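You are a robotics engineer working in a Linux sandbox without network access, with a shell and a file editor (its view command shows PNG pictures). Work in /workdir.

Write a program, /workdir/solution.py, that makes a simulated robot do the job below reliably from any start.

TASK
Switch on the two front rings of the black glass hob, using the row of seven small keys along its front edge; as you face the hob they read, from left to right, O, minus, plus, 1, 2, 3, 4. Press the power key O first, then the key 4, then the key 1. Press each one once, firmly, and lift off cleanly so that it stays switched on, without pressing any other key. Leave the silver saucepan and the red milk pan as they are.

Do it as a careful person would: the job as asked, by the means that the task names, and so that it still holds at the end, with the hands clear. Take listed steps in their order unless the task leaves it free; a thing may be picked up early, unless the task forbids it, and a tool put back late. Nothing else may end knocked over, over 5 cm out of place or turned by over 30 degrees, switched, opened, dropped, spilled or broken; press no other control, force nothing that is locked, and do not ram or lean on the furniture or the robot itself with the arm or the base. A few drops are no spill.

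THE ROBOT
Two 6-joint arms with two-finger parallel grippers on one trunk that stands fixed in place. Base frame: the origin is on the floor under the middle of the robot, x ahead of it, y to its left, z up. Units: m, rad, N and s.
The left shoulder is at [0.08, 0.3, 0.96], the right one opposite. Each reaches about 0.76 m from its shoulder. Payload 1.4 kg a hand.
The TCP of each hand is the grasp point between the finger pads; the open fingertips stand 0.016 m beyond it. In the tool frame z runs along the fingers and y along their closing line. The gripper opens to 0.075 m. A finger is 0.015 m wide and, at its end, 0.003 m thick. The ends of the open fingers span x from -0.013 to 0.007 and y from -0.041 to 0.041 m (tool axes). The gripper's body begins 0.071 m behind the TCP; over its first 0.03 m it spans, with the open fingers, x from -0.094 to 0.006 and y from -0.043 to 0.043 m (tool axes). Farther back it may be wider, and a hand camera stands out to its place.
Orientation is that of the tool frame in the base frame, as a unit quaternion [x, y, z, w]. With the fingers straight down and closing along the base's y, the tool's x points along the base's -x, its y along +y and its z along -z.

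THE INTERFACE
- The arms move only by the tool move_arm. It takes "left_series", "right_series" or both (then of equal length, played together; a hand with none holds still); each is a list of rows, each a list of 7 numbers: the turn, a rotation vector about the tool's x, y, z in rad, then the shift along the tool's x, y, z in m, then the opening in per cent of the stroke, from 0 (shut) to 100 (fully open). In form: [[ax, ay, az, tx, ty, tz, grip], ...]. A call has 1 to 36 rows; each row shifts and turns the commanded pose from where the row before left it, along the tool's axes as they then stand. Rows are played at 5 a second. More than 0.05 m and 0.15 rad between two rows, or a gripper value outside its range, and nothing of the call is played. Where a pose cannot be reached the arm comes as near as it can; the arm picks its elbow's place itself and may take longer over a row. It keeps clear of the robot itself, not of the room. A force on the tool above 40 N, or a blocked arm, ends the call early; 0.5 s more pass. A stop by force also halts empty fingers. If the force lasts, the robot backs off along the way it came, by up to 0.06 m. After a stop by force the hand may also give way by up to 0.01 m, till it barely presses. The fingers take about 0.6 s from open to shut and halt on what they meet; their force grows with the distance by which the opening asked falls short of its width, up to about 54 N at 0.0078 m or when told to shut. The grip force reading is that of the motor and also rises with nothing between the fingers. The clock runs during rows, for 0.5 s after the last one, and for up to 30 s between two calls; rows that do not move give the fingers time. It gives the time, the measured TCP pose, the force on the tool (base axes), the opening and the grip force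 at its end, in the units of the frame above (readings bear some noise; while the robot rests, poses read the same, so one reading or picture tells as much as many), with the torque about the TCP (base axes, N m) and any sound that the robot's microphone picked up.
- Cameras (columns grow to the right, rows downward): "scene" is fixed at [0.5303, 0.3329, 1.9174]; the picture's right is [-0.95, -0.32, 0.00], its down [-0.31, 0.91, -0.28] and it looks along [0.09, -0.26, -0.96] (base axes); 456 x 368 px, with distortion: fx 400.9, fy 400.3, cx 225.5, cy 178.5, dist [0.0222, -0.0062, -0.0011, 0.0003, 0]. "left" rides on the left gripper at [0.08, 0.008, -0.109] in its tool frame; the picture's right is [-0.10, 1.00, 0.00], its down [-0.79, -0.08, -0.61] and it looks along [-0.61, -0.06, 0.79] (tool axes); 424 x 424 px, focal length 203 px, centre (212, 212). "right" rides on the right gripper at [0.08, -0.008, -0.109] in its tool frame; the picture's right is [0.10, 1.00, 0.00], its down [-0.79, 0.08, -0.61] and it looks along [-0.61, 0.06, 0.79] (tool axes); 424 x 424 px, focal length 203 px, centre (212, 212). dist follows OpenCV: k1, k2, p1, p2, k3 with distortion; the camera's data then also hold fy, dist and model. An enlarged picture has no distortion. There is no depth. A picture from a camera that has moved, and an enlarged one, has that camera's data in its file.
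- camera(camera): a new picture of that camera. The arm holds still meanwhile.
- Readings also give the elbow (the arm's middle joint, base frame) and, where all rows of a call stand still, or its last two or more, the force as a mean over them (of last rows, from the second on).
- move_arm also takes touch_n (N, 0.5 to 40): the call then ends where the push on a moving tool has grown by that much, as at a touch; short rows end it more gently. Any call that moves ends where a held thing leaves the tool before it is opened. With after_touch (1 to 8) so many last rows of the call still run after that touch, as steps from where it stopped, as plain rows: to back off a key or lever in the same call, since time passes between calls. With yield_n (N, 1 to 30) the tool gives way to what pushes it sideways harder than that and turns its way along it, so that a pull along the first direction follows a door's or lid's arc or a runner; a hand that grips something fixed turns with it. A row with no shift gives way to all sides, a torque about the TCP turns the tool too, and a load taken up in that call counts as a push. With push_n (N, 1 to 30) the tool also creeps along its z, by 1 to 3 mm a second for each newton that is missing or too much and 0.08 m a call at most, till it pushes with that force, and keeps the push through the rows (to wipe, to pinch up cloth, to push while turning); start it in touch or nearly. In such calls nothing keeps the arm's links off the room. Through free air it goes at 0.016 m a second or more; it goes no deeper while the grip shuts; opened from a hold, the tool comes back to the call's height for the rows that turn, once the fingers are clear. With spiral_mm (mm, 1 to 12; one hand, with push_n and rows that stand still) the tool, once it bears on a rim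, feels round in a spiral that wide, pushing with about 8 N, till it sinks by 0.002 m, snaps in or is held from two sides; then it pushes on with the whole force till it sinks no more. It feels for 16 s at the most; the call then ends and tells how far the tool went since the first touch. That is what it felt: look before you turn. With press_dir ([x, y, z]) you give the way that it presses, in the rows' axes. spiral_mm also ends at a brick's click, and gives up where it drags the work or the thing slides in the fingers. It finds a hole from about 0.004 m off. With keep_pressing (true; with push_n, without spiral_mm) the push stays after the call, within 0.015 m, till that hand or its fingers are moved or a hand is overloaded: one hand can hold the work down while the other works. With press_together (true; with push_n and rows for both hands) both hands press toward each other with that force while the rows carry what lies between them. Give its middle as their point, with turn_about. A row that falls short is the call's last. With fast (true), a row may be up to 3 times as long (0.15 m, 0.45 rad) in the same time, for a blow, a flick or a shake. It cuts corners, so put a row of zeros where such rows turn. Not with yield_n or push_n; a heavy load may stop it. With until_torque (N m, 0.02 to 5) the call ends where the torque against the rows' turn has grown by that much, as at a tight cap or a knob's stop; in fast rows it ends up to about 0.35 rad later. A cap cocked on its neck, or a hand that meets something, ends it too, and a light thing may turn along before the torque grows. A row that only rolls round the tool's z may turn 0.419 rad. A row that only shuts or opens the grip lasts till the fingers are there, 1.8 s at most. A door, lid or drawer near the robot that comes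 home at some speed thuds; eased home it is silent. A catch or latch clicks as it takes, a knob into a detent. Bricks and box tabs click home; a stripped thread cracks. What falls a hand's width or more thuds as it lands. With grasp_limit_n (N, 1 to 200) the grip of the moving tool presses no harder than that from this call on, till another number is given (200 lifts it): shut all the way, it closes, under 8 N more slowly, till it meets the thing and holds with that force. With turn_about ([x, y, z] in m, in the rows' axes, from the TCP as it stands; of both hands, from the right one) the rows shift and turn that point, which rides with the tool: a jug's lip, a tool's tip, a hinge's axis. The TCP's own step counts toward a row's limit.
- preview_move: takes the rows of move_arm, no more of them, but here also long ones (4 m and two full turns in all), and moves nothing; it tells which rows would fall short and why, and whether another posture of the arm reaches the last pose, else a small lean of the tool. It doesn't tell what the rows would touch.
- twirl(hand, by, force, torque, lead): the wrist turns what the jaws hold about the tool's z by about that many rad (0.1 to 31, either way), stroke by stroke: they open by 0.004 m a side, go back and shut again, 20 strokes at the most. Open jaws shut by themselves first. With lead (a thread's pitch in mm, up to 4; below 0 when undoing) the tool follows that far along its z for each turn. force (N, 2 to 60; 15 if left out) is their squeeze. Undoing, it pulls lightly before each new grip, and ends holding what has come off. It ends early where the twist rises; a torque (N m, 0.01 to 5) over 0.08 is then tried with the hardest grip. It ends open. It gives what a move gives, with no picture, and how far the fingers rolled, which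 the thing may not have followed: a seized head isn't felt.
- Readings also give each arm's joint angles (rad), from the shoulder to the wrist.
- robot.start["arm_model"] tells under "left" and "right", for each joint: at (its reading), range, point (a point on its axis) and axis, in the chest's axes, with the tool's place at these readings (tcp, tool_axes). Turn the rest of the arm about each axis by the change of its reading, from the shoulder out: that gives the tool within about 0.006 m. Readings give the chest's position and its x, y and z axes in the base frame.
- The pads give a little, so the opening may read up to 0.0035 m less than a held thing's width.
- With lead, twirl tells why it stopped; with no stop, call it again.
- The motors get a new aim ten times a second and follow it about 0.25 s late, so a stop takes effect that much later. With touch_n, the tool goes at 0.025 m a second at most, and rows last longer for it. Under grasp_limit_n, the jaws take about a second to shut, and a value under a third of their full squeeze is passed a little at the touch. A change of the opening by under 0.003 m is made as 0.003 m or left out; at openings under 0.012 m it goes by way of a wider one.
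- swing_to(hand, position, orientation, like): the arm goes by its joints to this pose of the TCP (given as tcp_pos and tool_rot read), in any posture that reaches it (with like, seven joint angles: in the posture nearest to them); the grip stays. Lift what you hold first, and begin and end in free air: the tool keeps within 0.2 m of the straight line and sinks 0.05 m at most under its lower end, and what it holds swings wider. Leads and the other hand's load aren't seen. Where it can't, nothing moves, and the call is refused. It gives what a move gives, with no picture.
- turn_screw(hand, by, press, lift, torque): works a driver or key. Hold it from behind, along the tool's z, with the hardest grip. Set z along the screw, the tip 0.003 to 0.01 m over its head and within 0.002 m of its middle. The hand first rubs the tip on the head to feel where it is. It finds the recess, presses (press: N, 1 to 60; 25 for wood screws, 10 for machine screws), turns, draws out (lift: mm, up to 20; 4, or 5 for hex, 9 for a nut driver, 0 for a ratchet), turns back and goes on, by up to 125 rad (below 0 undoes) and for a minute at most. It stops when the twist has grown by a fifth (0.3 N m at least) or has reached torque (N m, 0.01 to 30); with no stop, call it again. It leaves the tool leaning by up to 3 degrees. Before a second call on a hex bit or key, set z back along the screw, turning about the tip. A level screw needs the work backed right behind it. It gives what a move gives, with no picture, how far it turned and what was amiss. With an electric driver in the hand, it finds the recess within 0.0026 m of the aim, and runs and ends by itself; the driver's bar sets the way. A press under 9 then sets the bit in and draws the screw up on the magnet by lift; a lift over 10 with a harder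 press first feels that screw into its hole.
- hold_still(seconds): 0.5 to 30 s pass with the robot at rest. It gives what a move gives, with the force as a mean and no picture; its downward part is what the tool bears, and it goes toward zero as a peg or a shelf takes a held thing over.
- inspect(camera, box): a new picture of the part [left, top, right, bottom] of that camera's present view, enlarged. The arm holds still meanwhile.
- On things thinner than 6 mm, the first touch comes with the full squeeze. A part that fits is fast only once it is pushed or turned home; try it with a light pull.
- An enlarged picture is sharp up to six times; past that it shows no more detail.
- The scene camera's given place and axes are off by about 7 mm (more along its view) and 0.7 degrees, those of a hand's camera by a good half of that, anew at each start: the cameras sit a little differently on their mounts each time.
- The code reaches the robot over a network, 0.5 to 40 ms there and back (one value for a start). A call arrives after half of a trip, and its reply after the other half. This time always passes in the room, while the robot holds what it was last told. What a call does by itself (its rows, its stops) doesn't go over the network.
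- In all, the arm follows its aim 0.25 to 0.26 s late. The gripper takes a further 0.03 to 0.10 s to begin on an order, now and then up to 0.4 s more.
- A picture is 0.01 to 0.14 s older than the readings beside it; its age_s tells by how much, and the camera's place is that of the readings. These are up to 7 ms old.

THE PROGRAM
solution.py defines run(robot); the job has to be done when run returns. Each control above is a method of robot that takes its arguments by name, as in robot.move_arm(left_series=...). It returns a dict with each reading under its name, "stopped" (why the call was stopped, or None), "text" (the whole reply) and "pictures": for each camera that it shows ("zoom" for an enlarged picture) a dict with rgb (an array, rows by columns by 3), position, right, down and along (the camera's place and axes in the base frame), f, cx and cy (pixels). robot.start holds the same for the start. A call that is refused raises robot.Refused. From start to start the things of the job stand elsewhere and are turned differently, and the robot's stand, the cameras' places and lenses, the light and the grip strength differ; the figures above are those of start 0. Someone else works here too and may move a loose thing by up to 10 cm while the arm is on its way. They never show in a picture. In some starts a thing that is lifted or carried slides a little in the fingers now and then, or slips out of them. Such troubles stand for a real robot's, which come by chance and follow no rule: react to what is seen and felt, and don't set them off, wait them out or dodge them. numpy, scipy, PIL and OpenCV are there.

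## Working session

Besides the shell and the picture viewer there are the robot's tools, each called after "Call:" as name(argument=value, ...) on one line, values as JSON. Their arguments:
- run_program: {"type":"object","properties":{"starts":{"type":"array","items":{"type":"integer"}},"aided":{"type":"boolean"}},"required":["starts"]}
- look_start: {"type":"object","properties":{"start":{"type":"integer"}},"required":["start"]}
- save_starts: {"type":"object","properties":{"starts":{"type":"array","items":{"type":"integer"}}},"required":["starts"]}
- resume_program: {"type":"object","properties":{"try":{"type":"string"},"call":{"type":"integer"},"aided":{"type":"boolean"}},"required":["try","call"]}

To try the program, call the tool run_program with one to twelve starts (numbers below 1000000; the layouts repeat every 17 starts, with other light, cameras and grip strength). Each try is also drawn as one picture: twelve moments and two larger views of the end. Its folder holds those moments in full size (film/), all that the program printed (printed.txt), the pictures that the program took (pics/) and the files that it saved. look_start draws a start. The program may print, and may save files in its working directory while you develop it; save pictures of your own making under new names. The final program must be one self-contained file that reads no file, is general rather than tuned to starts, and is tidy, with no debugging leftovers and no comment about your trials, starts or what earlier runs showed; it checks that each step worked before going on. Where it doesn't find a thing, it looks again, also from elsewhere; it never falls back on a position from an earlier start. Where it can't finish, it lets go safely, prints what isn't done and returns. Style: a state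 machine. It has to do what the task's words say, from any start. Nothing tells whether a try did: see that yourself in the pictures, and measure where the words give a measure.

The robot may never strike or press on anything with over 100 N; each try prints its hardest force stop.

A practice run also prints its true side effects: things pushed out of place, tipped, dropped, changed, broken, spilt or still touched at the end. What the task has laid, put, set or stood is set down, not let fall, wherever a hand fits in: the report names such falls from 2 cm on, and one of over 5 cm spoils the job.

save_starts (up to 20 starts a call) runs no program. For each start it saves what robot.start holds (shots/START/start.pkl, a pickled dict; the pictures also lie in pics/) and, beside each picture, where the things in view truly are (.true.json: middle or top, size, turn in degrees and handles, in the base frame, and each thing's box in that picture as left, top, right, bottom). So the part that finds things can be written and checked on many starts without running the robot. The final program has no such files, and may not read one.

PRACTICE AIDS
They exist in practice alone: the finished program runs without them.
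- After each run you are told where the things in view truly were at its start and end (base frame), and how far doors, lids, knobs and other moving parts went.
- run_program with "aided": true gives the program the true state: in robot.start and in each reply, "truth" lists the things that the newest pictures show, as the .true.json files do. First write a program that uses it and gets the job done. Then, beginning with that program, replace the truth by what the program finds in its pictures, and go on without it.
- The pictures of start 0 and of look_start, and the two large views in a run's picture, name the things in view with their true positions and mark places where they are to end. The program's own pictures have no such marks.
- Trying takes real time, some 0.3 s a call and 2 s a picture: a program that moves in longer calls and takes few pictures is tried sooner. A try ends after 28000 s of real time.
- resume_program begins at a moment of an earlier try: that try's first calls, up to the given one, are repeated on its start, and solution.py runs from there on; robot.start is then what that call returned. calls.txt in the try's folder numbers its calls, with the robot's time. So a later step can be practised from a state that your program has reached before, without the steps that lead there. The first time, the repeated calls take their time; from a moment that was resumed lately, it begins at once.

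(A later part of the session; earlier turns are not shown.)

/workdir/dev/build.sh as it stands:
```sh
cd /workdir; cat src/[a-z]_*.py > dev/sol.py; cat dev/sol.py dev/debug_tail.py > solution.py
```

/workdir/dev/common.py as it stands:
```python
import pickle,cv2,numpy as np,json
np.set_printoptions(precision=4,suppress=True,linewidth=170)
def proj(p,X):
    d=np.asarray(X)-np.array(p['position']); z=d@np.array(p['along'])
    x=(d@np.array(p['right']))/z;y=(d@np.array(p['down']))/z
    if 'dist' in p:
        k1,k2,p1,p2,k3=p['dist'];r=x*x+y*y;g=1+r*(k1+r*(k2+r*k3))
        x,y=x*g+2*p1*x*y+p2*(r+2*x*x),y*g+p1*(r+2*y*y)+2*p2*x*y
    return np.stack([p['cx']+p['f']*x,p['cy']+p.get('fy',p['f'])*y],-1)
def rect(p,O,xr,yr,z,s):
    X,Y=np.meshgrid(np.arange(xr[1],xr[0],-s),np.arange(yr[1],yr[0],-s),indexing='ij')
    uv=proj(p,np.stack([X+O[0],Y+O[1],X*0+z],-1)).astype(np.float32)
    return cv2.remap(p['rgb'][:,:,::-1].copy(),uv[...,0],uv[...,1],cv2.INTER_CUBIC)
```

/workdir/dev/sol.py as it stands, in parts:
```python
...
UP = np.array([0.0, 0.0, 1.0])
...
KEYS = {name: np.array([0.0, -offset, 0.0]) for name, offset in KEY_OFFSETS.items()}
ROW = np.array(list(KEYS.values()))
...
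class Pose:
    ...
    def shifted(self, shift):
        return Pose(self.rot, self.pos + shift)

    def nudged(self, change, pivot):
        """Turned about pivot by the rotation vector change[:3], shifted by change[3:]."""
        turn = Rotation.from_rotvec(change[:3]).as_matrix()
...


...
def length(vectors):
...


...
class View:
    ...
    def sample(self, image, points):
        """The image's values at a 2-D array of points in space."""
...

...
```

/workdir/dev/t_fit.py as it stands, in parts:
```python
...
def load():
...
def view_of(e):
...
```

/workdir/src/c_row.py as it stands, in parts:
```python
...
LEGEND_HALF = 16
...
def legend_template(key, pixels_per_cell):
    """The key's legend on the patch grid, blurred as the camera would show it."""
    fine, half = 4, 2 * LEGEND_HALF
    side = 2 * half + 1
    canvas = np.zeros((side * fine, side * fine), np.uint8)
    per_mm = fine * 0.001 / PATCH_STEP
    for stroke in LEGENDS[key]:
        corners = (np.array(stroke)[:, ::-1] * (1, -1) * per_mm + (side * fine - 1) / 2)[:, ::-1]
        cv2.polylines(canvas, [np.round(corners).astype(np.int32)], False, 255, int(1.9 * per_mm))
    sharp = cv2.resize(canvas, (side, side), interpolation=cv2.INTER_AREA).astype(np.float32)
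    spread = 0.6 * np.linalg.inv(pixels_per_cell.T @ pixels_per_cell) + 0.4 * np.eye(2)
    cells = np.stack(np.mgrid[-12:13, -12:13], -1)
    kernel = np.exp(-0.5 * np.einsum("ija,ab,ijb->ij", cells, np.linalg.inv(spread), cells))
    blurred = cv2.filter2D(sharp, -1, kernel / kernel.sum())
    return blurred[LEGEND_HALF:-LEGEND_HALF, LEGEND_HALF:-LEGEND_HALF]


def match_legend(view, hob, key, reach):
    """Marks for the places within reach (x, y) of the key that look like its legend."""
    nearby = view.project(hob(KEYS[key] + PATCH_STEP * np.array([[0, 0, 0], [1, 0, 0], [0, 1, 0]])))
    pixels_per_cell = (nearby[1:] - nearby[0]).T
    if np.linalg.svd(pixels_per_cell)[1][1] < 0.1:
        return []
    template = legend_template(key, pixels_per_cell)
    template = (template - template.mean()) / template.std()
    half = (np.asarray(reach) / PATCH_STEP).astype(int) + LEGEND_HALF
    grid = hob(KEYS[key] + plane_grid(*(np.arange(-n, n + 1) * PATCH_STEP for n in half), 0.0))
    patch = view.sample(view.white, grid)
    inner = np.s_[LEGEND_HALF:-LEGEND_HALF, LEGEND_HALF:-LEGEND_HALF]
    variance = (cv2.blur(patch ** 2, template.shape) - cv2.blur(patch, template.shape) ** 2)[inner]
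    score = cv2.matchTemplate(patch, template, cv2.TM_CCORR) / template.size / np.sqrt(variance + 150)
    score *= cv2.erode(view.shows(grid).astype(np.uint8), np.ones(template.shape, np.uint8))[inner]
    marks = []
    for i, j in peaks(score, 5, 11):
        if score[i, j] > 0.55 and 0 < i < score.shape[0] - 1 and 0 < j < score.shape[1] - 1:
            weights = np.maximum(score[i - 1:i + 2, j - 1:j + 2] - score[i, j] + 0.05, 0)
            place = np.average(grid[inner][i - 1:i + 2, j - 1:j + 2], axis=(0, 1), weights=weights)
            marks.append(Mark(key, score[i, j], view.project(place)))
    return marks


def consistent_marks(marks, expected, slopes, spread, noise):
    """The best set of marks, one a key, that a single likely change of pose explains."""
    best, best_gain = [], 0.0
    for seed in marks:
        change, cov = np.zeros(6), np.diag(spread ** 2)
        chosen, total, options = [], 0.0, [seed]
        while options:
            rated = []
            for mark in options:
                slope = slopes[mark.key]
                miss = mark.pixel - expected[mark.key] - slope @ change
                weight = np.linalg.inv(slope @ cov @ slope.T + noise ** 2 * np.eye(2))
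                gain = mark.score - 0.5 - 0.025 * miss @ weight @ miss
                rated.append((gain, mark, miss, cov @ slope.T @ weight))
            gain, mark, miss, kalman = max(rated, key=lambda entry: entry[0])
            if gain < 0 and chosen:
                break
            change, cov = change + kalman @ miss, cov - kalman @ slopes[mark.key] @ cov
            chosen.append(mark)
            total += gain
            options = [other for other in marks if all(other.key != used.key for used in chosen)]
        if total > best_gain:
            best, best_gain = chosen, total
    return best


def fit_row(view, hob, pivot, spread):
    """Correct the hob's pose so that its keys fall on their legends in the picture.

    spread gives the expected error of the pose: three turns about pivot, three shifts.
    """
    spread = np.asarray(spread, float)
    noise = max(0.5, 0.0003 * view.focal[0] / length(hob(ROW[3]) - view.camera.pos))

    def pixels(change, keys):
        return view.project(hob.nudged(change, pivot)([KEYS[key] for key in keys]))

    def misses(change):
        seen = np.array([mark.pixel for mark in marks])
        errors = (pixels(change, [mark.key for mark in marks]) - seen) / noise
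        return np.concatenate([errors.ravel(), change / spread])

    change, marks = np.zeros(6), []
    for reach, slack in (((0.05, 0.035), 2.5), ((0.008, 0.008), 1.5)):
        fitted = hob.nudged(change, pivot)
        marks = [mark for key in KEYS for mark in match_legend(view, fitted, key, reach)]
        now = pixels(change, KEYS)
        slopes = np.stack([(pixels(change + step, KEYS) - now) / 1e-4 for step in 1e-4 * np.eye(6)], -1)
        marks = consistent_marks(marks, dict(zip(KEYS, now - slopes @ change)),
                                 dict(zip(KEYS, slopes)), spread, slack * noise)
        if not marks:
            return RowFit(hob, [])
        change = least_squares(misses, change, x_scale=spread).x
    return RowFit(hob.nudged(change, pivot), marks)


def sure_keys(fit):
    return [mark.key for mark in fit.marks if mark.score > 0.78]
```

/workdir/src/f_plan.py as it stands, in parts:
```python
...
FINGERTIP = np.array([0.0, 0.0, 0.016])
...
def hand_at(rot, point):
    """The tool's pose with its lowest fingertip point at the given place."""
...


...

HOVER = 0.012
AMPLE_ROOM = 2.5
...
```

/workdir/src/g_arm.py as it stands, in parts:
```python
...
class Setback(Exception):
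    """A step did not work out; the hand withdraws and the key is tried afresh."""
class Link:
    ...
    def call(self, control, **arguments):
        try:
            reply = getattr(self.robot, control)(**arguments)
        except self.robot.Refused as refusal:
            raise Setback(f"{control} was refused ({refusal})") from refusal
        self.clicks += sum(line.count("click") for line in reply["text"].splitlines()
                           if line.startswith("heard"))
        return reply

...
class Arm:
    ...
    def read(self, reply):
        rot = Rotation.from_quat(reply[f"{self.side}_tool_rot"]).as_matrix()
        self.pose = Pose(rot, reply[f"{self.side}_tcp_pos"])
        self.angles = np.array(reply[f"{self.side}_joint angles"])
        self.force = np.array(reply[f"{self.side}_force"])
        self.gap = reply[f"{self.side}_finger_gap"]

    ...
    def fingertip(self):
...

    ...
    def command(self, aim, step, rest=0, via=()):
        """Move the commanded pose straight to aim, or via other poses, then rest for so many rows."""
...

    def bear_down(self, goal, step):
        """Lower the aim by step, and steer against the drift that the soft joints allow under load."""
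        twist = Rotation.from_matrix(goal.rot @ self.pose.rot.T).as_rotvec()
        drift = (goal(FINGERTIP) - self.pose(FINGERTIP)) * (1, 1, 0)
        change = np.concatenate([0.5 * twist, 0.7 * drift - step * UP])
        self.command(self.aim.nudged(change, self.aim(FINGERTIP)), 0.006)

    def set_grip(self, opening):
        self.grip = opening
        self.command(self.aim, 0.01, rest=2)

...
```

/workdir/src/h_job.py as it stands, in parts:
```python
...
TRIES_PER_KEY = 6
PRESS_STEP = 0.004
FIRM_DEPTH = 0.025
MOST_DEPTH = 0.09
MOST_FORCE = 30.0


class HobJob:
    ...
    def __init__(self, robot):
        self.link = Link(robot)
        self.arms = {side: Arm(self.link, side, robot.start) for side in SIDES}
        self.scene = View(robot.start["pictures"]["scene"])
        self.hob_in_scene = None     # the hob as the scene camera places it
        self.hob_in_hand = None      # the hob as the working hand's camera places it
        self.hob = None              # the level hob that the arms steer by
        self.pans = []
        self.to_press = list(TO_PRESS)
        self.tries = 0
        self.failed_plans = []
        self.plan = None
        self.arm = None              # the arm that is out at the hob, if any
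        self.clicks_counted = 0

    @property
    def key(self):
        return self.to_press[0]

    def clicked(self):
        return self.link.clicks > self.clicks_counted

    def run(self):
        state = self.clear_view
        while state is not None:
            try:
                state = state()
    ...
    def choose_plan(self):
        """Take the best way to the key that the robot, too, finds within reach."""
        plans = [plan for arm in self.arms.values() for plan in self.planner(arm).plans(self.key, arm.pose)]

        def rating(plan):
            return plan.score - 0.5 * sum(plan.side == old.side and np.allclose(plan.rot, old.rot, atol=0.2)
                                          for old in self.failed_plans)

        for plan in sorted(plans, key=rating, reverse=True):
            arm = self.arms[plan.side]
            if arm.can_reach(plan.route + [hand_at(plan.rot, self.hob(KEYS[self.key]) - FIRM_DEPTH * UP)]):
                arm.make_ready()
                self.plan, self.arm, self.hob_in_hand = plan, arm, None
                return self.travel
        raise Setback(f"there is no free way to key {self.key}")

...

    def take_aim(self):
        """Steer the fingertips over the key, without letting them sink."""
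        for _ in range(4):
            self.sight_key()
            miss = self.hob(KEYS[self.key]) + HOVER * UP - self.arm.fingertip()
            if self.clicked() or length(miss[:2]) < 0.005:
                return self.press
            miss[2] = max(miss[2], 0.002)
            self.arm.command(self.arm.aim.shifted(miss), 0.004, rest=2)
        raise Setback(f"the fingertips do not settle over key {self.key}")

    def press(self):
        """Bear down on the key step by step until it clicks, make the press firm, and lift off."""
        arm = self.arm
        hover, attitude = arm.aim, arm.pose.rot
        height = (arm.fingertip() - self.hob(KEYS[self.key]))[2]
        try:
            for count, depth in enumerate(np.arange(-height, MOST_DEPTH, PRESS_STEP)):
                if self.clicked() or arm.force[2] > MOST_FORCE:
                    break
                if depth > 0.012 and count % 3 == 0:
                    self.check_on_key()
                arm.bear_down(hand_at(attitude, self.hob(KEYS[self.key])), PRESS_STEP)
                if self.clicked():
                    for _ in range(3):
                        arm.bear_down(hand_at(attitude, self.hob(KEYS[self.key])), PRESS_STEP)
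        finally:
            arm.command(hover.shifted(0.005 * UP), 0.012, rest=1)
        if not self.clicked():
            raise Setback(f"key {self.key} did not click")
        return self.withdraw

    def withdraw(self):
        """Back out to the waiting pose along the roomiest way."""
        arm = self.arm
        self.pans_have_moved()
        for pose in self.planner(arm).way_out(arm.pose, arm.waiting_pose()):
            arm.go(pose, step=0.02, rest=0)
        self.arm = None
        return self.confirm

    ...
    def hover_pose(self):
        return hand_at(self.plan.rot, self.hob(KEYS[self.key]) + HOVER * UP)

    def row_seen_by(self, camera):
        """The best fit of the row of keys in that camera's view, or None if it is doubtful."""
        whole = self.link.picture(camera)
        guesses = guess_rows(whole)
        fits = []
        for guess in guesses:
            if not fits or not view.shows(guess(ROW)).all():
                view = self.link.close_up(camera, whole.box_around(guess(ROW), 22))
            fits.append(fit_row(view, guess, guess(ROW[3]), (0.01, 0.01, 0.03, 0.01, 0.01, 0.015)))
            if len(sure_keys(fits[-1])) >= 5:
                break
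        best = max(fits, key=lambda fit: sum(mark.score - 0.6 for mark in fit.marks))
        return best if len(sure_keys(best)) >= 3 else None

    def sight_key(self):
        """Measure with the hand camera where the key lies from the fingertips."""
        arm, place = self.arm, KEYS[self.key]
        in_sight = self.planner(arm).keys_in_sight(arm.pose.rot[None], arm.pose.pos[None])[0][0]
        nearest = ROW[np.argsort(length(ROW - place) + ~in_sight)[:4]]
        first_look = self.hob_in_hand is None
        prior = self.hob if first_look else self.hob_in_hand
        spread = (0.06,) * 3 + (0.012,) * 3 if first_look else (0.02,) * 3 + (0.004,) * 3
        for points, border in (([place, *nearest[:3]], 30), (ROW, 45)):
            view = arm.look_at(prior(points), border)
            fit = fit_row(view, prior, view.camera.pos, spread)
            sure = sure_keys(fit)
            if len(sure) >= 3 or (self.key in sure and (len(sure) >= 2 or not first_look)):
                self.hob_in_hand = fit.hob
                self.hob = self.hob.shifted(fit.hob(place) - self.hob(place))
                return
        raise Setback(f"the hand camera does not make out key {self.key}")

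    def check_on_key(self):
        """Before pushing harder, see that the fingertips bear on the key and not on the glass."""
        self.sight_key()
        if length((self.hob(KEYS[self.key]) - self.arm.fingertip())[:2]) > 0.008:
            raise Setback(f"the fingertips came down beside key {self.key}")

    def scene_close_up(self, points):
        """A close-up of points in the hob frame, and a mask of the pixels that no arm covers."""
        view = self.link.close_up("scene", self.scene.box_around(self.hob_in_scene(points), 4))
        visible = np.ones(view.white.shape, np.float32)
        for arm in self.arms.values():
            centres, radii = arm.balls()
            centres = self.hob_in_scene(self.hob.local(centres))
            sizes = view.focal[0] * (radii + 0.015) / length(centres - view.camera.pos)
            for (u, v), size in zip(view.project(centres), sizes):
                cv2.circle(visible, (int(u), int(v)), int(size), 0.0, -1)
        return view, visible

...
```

```bash
cd /workdir && python3 - <<'E'
p='src/c_row.py'
s=open(p).read()
s=s.replace('''        corners = (np.array(stroke)[:, ::-1] * (1, -1) * per_mm + (side * fine - 1) / 2)[:, ::-1]
''','''        corners = np.array(stroke) * (-per_mm, per_mm) + (side * fine - 1) / 2
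''')
s=s.replace('''def match_legend(view''','''def correlate(patch, template):
    """Normalised correlation over a key's face, blind to the even slope of a reflection."""
    cells = np.mgrid[-LEGEND_HALF:LEGEND_HALF + 1, -LEGEND_HALF:LEGEND_HALF + 1]
    weights = np.clip((LEGEND_HALF - np.hypot(*cells)) / 3, 0, 1)
    weights /= weights.sum()

    def weighted_sum(image, shape):
        return cv2.matchTemplate(image, (weights * shape).astype(np.float32), cv2.TM_CCORR)

    variance = weighted_sum(patch ** 2, 1.0)
    for shape in (np.ones_like(weights), *cells):
        shape = shape / np.sqrt((weights * shape ** 2).sum())
        template = template - shape * (weights * shape * template).sum()
        variance -= weighted_sum(patch, shape) ** 2
    template = template / np.sqrt((weights * template ** 2).sum())
    return weighted_sum(patch, template) / np.sqrt(np.maximum(variance, 0) + 60)


def match_legend(view''')
s=s.replace('''    template = (template - template.mean()) / template.std()
''','')
s=s.replace('''    patch = view.sample(view.white, grid)
    inner = np.s_[LEGEND_HALF:-LEGEND_HALF, LEGEND_HALF:-LEGEND_HALF]
    variance = (cv2.blur(patch ** 2, template.shape) - cv2.blur(patch, template.shape) ** 2)[inner]
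    score = cv2.matchTemplate(patch, template, cv2.TM_CCORR) / template.size / np.sqrt(variance + 150)
''','''    inner = np.s_[LEGEND_HALF:-LEGEND_HALF, LEGEND_HALF:-LEGEND_HALF]
    score = correlate(view.sample(view.white, grid), template)
''')
s=s.replace("score[i, j] > 0.55","score[i, j] > 0.62").replace("mark.score - 0.5 - 0.025","mark.score - 0.57 - 0.025")
s=s[:s.index('def sure_keys')]+'''def evidence(fit):
    """How surely a fit is right, roughly as the number of clearly read legends."""
    return sum(max(mark.score - 0.65, 0) for mark in fit.marks) / 0.2
'''
open(p,'w').write(s)

p='src/g_arm.py'
s=open(p).read()
a=s.index('    def bear_down'); b=s.index('    def set_grip')
s=s[:a]+s[b:]
s=s.replace('''        self.clicks += sum(line.count("click") for line in reply["text"].splitlines()
                           if line.startswith("heard"))
''','''        self.clicks += str(reply.get("heard")).count("click")
''')
s=s.replace('''        self.force = np.array(reply[f"{self.side}_force"])
''','')
open(p,'w').write(s)

p='src/h_job.py'
s=open(p).read()
a=s.index('    def take_aim(self):'); b=s.index('    def withdraw(self):')
s=s[:a]+'''    def take_aim(self):
        """See that the fingertips hover over the key, and steer them there if they do not."""
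        for _ in range(4):
            if self.link.clicks % 2:
                return self.withdraw
            self.sight_key()
            miss = self.target + HOVER * UP - self.arm.fingertip()
            if length(miss[:2]) < 0.006 and miss[2] < 0.006:
                return self.press
            miss[2] = max(miss[2], 0.0) + 0.004
            self.arm.command(self.arm.aim.shifted(miss), 0.004, rest=2)
        raise Setback(f"the fingertips do not settle over key {self.key}")

    def press(self):
        """Press in one steady stroke and lift off; a tap, or a halt half way, may switch the key twice.

        The aim goes as far beyond the key as the joints give under the wanted force, so that
        the fingertips push straight down and do not slide.
        """
        arm, hover, clicks = self.arm, self.arm.aim, self.link.clicks
        touching = hover.shifted(self.target - arm.fingertip())
        give = arm.linkage.give(arm.angles, self.target, UP)
        lead_in = [touching.shifted(0.5 * HOVER * UP), touching]
        for force in PRESS_FORCES:
            arm.command(touching.nudged(-force * give, touching(FINGERTIP)), PRESS_STEP, via=lead_in)
            lead_in = []
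            if self.link.clicks > clicks or length((self.target - arm.fingertip())[:2]) > 0.006:
                break
        arm.command(hover.shifted(0.005 * UP), 0.012, rest=1, via=[touching])
        if self.link.clicks == clicks:
            raise Setback(f"key {self.key} did not click")
        if self.link.clicks % 2 == 0:
            raise Setback(f"key {self.key} bounced and is off again")
        return self.withdraw

'''+s[b:]
s=s.replace('''PRESS_STEP = 0.004
FIRM_DEPTH = 0.025
MOST_DEPTH = 0.09
MOST_FORCE = 30.0
''','''PRESS_FORCES = (8.0, 13.0, 18.0)
PRESS_STEP = 0.0025
''')
s=s.replace('''        self.clicks_counted = 0
''','')
s=s.replace('''    def clicked(self):
        return self.link.clicks > self.clicks_counted
''','''    @property
    def target(self):
        return self.hob(KEYS[self.key])
''')
s=s.replace('''        if self.clicked():
            key = self.to_press.pop(0)
            self.clicks_counted, self.tries, self.failed_plans = self.link.clicks, 0, []
''','''        if self.link.clicks % 2:
            key = self.to_press.pop(0)
            self.link.clicks, self.tries, self.failed_plans = 0, 0, []
''')
s=s.replace("hand_at(plan.rot, self.hob(KEYS[self.key]) - FIRM_DEPTH * UP)","hand_at(plan.rot, self.target - 0.03 * UP)")
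s=s.replace("hand_at(self.plan.rot, self.hob(KEYS[self.key]) + HOVER * UP)","hand_at(self.plan.rot, self.target + HOVER * UP)")
a=s.index('    def check_on_key'); b=s.index('    def scene_close_up')
s=s[:a]+s[b:]
s=s.replace('''            if len(sure_keys(fits[-1])) >= 5:
                break
        best = max(fits, key=lambda fit: sum(mark.score - 0.6 for mark in fit.marks))
        return best if len(sure_keys(best)) >= 3 else None
''','''            if evidence(fits[-1]) > 5:
                break
        best = max(fits, key=evidence)
        return best if evidence(best) > 3 else None
''')
s=s.replace('''            sure = sure_keys(fit)
            if len(sure) >= 3 or (self.key in sure and (len(sure) >= 2 or not first_look)):
''','''            if evidence(fit) > (1.8 if first_look else 1.0):
''')
open(p,'w').write(s)
p='src/f_plan.py'
s=open(p).read()
s=s.replace("HOVER = 0.012","HOVER = 0.017")
open(p,'w').write(s)
E
sh dev/build.sh; cat >> dev/t_fit.py <<'E'
    ev=lambda d:sum(max(s-.65,0) for s in d.values())/.2
    print('evidence true',np.round(np.percentile([ev(r[0]) for r in R],[0,1,2,5,10,25,50]),2),'false',np.round(np.percentile([ev(r[2]) for r in R if abs(r[4][3]-r[1][3]).max()>0.02],[50,90,98,100]),2))
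    O=pickle.load(open('/tmp/fit_old.pkl','rb'))
    for e,r,o in zip(D,R,O):
        idx=[list(KEYS).index(k) for k in r[0]] or [0]
        d=abs(r[1]-o[1])[idx].max(); d2=abs(r[3]-r[1])[idx].max()
        if d>0.003 or ev(r[0])<(1.8 if e[-1][0]>0.03 else 1.0) or d2>0.01: print(e[0],e[1],'first' if e[-1][0]>0.03 else '',{k:round(float(v),2) for k,v in r[0].items()},round(d*1000,1),round(d2*1000,1))
E
python3 dev/t_fit.py new; cat dev/t_row.py; cat dev/t_plan.py
```

```text
222
true 0 [0.81 0.84 0.89 0.92 0.94] false [0.64 0.78 0.84 0.89]
true 1 [0.72 0.77 0.85 0.89 0.92] false [0.   0.   0.71 0.78]
true 2 [0.   0.   0.8  0.86 0.9 ] false [0. 0. 0. 0.]
shifted prior disagrees 1
evidence true [1.35 1.6  1.97 2.8  3.2  3.71 4.21] false [0.   0.7  1.09 1.36]
010_start6 40 first {'4': 0.93, '2': 0.94, '3': 0.93, '1': 0.87} 0.9 41.8
from common import *
import sol,time,glob,tr
from sol import *
for s in sorted(int(x.split('/')[-1]) for x in glob.glob('shots/*')):
    d=pickle.load(open(f'shots/{s}/start.pkl','rb'));T=tr.truth(s)
    O=np.array(T['hob one zone key']['handles'][0])+[0,0.14,0]
    t=time.time();g=guess_rows(View(d['pictures']['scene']))
    print(s,[int(1000*length(h.pos-O)) for h in g],g[0].pos-O,round(np.degrees(np.arctan2(g[0].rot[1,0],g[0].rot[0,0])),1),round(time.time()-t,2),d['pictures']['scene']['position'])
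for s in [1,2,13]:
    D=pickle.load(open(f'runs/005_start{s}/data.pkl','rb'))
    O=np.array(D['truth']['hob power key']['handles'][0])
    g=guess_rows(View(D['scene']))
    for h in g:
        t=time.time();f=fit_row(View(D['row']),h,h(ROW[3]),[0.01,0.01,0.03,0.01,0.01,0.012])
        print(s,h.pos-O,f.hob.pos-O,[(m.key,round(float(m.score),2)) for m in f.marks],round(time.time()-t,2))
    for k in ['hand_view','tip_shut']:
        v=View(D[k]);f=fit_row(v,Pose(np.eye(3),O),v.camera.pos,[0.05]*3+[0.01]*3)
        print('  hand',f.hob.pos-O,f.hob(ROW[-1])-O-ROW[-1],[(m.key,round(float(m.score),2)) for m in f.marks])
from common import *
from sol import *
import sol,time,tr
d=pickle.load(open('shots/0/start.pkl','rb'))
chest=Pose(np.array(d['chest axes']).T,d['chest position'])
L={s:Linkage(d['arm_model'][s],chest) for s in SIDES}
def wait(s): return hand_at(hand_rotation(0,np.radians(35),0),np.array([0.29,0.3*SIDES[s],1.04]))
def ypr(R):
    a=Rotation.from_matrix(R).as_euler('ZYZ',degrees=True);return '%4.0f %3.0f %4.0f'%(a[0],180-a[1],a[2])
def layout(s):
    T=tr.truth(s);O=np.array(T['hob one zone key']['handles'][0])+[0,0.14,0];pans=[]
    for sh in PAN_SHAPES:
        t=T[sh.name];c=np.array(t['centre'])-0.076*heading(np.radians(t['yaw']))-O;c[2]=0
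        pans.append(Pan(sh,c,np.radians([t['yaw']])))
    return Pose(np.eye(3),O),pans
if __name__=='__main__':
  for p,q,j in [([0.4328,0.1168,0.9745],[0.003,0.926,-0.002,0.379],[0.565,0.093,0.0,1.885,0.468,1.953,0.421]),([0.4329,0.1167,1.1744],[-0.539,0.543,-0.454,0.456],[0.585,-0.361,0.0,2.126,0.012,2.143,1.679]),([0.3955,0.3006,1.0095],[0.003,1.0,0.003,0.002],[0.002,0.433,0.0,1.176,1.525,1.576,-0.005])]:
    sl,b=L['left'].solve(Rotation.from_quat([q]).as_matrix(),np.array([p]));print(sl,b[0,-1],j)
  for s in range(17):
    hob,pans=layout(s);out=[];t=time.time()
    for key in TO_PRESS:
        o=key+':'
        for side in SIDES:
            P=Planner(side,L[side],hob,pans).plans(key,wait(side))
            if P:
                p=max(P,key=lambda p:p.score);o+=' %s %.1f r%.1f (%s)%d'%(side[0],p.score,p.room,ypr(p.rot),len(p.route))
            else: o+=' %s %24s'%(side[0],'-')
        out.append(o)
    print('%2d'%s,' | '.join(out),round(time.time()-t,1))
```

```bash
cd /workdir && cat > dev/t_fit3.py <<'E'
import sys; sys.path.insert(0,'dev')
from t_fit import *
def one(e):
    cv2.setNumThreads(1)
    v,h,p,s=view_of(e); r=sol.fit_row(v,h,p,s); idx=[list(KEYS).index(m.key) for m in r.marks]
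    out=[]
    for dy in (-0.04,-0.025,0.025,0.04):
        o=sol.fit_row(v,h.shifted(r.hob(ROW[idx[0]])-h(ROW[idx[0]])+(0,dy,0)),p,s)
        out.append((abs(o.hob(ROW)-r.hob(ROW))[idx].max()>0.015,evidence(o)))
    return r.hob(ROW[idx[0]])-h(ROW[idx[0]]),out
if __name__=='__main__':
    D=[e for e in load() if e[-1][0]>0.03]
    with Pool(2) as P: R=P.map(one,D)
    print(len(R),'prior offsets',np.round(1000*np.percentile([r[0] for r in R],[0,10,50,90,100],axis=0)).T)
    for k in range(4): print(k,'wrong',[round(float(r[1][k][1]),1) for r in R if r[1][k][0]])
E
python3 dev/t_fit3.py; sed -i 's/((0.05, 0.035), 2.5)/((0.05, 0.06), 2.5)/' src/c_row.py; sh dev/build.sh; time python3 dev/t_fit3.py
```

```text
62 prior offsets [[-11.  -5.  -1.   5.  15.]
 [-15.  -8.  -0.   9.  16.]
 [-22.  -8.  -1.  11.  19.]]
0 wrong [0.0, 0.6, 0.4, 0.4, 0.4, 1.6, 1.0, 0.6, 2.6, 0.5, 2.7, 0.2, 1.0, 0.0, 0.0, 0.7, 0.6, 0.6, 0.0, 0.0, 0.0, 1.4, 3.6, 1.7, 0.4, 0.5, 0.9, 0.0, 0.6, 2.0, 0.3, 1.6, 0.6, 0.0, 0.1, 0.9, 0.1, 0.4, 0.5, 0.0, 1.5, 0.0, 1.1, 1.3, 0.0, 1.4, 0.1, 1.7, 0.3, 1.3, 1.6, 0.3, 0.4, 0.1, 0.5, 2.1, 0.6, 0.2, 0.5, 0.7, 0.7]
1 wrong []
2 wrong []
3 wrong [0.0, 0.6, 0.6, 0.2, 0.2, 1.0, 0.3, 0.9, 2.9, 0.9, 2.3, 0.7, 0.8, 0.3, 0.1, 1.3, 0.5, 1.0, 0.2, 0.2, 0.6, 1.1, 4.3, 1.8, 0.0, 0.7, 1.0, 0.2, 0.7, 1.3, 0.4, 2.1, 1.6, 0.0, 0.3, 0.6, 0.2, 2.0, 0.3, 0.3, 1.3, 0.3, 0.8, 1.4, 0.0, 1.1, 1.1, 2.2, 0.6, 1.0, 1.7, 0.4, 1.6, 1.6, 0.2, 0.6, 1.9, 0.6, 0.8, 1.5, 0.6, 1.1]
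62 prior offsets [[-14.  -5.  -0.   7.  15.]
 [-15.  -8.  -0.   9.  16.]
 [-22.  -9.  -0.  12.  19.]]
0 wrong []
1 wrong []
2 wrong []
3 wrong []
real	0m33.327s
user	1m2.815s
sys	0m0.354s
```

```bash
cd /workdir && python3 dev/t_plan.py | tail -17
```

```text
 0 O: l 5.7 r2.5 (  -0  28   15)1 r                        - | 4: l 4.1 r1.4 (   0  48   90)2 r 5.0 r2.1 (  30  42   75)2 | 1: l 5.7 r2.5 ( -30  35  -15)1 r 3.1 r0.6 (  30  54  -60)1 1.5
 1 O: l 5.6 r2.5 (  -0  42   45)1 r                        - | 4: l 5.2 r2.0 (  15  42  -45)1 r 5.2 r2.0 (  15  42  -45)2 | 1: l 5.7 r2.5 (   0  35    0)1 r 4.8 r2.1 (  30  54   30)2 1.4
 2 O: l 5.5 r2.4 ( -30  42  -30)1 r                        - | 4: l 5.2 r2.0 ( -30  48  -60)1 r 4.1 r1.5 (   0  54  -75)1 | 1: l 5.4 r2.5 (  -0  42   60)1 r 4.1 r1.0 (  30  54   75)1 1.4
 3 O: l 5.7 r2.5 (  -0  28   15)1 r                        - | 4: l 5.6 r2.5 ( -15  42  -45)1 r 5.4 r2.4 (   0  48  -45)1 | 1: l 5.7 r2.5 (   0  35    0)1 r 5.4 r2.5 (  15  48   75)1 1.5
 4 O: l 5.7 r2.5 ( -15  35   -0)1 r                        - | 4: l 5.6 r2.5 (   0  42  -45)1 r 5.4 r2.5 (  15  48   75)1 | 1: l 5.7 r2.5 (  -0  35  -45)1 r                        - 1.4
 5 O: l 5.7 r2.5 (   0  35   15)1 r                        - | 4: l 5.6 r2.5 (   0  42  -45)1 r 5.4 r2.5 (  15  48   75)1 | 1: l 5.6 r2.5 (   0  42  -60)1 r                        - 1.4
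 6 O: l 5.6 r2.5 ( -45  42  -45)1 r                        - | 4: l 5.7 r2.5 ( -15  35  -30)1 r 5.5 r2.5 (  45  35  -90)2 | 1: l 5.7 r2.5 (   0  35   30)1 r 4.2 r1.1 (  30  54   75)2 1.5
 7 O: l 5.7 r2.5 (  -0  28   15)1 r                        - | 4: l 5.4 r2.5 ( -15  42   45)1 r 5.5 r2.5 (  45  35  -90)2 | 1: l 5.7 r2.5 (  -0  35  -30)1 r 4.9 r2.0 (  30  54  -75)1 1.6
 8 O: l 5.7 r2.5 (  -0  28   15)1 r                        - | 4: l 5.6 r2.5 (   0  42  -45)1 r 5.6 r2.5 (  15  42  -45)1 | 1: l 5.7 r2.5 (   0  35    0)1 r 5.4 r2.5 (  15  48   75)1 1.7
 9 O: l 5.7 r2.5 (  -0  28   15)1 r                        - | 4: l 5.6 r2.5 ( -15  42  -60)1 r 5.7 r2.5 (  30  35  -15)1 | 1: l 5.7 r2.5 ( -15  35   -0)1 r 5.6 r2.5 (  15  48   60)1 1.6
10 O: l 5.7 r2.5 (  -0  28   15)1 r                        - | 4: l 5.7 r2.5 (  -0  35  -15)1 r 5.7 r2.5 (  15  35    0)2 | 1: l 5.8 r2.5 (   0  28    0)1 r 5.6 r2.5 (  15  42   60)2 1.5
11 O: l 5.7 r2.5 ( -15  35   15)1 r                        - | 4: l 5.2 r2.5 ( -15  48  -75)1 r 5.5 r2.5 (  60  42  -75)2 | 1: l 5.6 r2.5 (   0  42  -45)1 r 5.0 r2.1 (  15  48   75)1 1.6
12 O: l 4.7 r1.8 ( -15  48  -75)1 r                        - | 4: l 5.7 r2.5 (  -0  35  -15)1 r 5.7 r2.5 (  15  35    0)2 | 1: l 5.7 r2.5 (   0  35   30)1 r 5.6 r2.5 (  15  42   60)2 1.6
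13 O: l 5.2 r2.1 ( -60  48  -60)1 r                        - | 4: l 5.6 r2.5 (   0  42  -45)1 r 5.6 r2.5 (  15  42  -45)1 | 1: l 5.7 r2.5 (   0  35    0)1 r 5.4 r2.5 (  15  48   75)1 1.5
14 O: l 5.3 r2.5 ( -60  48  -45)1 r                        - | 4: l 5.2 r2.3 (  -0  48   75)1 r 5.1 r2.2 (  15  48   75)2 | 1: l 5.8 r2.5 (   0  28    0)1 r 5.3 r2.5 (  30  48   -0)2 1.6
15 O: l 5.4 r2.5 (   0  42  -45)1 r                        - | 4: l 5.6 r2.5 (   0  42  -45)1 r 5.6 r2.5 (  15  42  -45)1 | 1: l 5.7 r2.5 (   0  35   30)1 r 5.4 r2.5 (  15  48   75)1 1.6
16 O: l 5.7 r2.5 (  -0  28   15)1 r                        - | 4: l 5.7 r2.5 (  -0  35  -15)1 r 5.7 r2.5 (  15  35    0)2 | 1: l 5.8 r2.5 (   0  28    0)1 r 5.6 r2.5 (  15  42   60)2 1.6
```

```bash
cd /workdir && sh dev/build.sh && python3 -c "import ast;ast.parse(open('solution.py').read())" && cat > dev/summ.sh <<'E'
for d in "$@"; do echo "$(basename $d): $(grep -o "PLAN . .\|heard: .*\|SETBACK.*\|!! [0-9]* [a-z_]* [^h].*" $d/dbg.txt | sed 's/heard: //;s/PLAN //' | cut -c1-70 | tr '\n' ';') $(grep PRESSED $d/dbg.txt | sed 's/.*key-tip//;s/lag.*//;s/PRESSED//;s/  */ /g' | tr -d '\n') $(grep cpu $d/dbg.txt | cut -c1-8)"; done
E
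```

```text
(no output)
```

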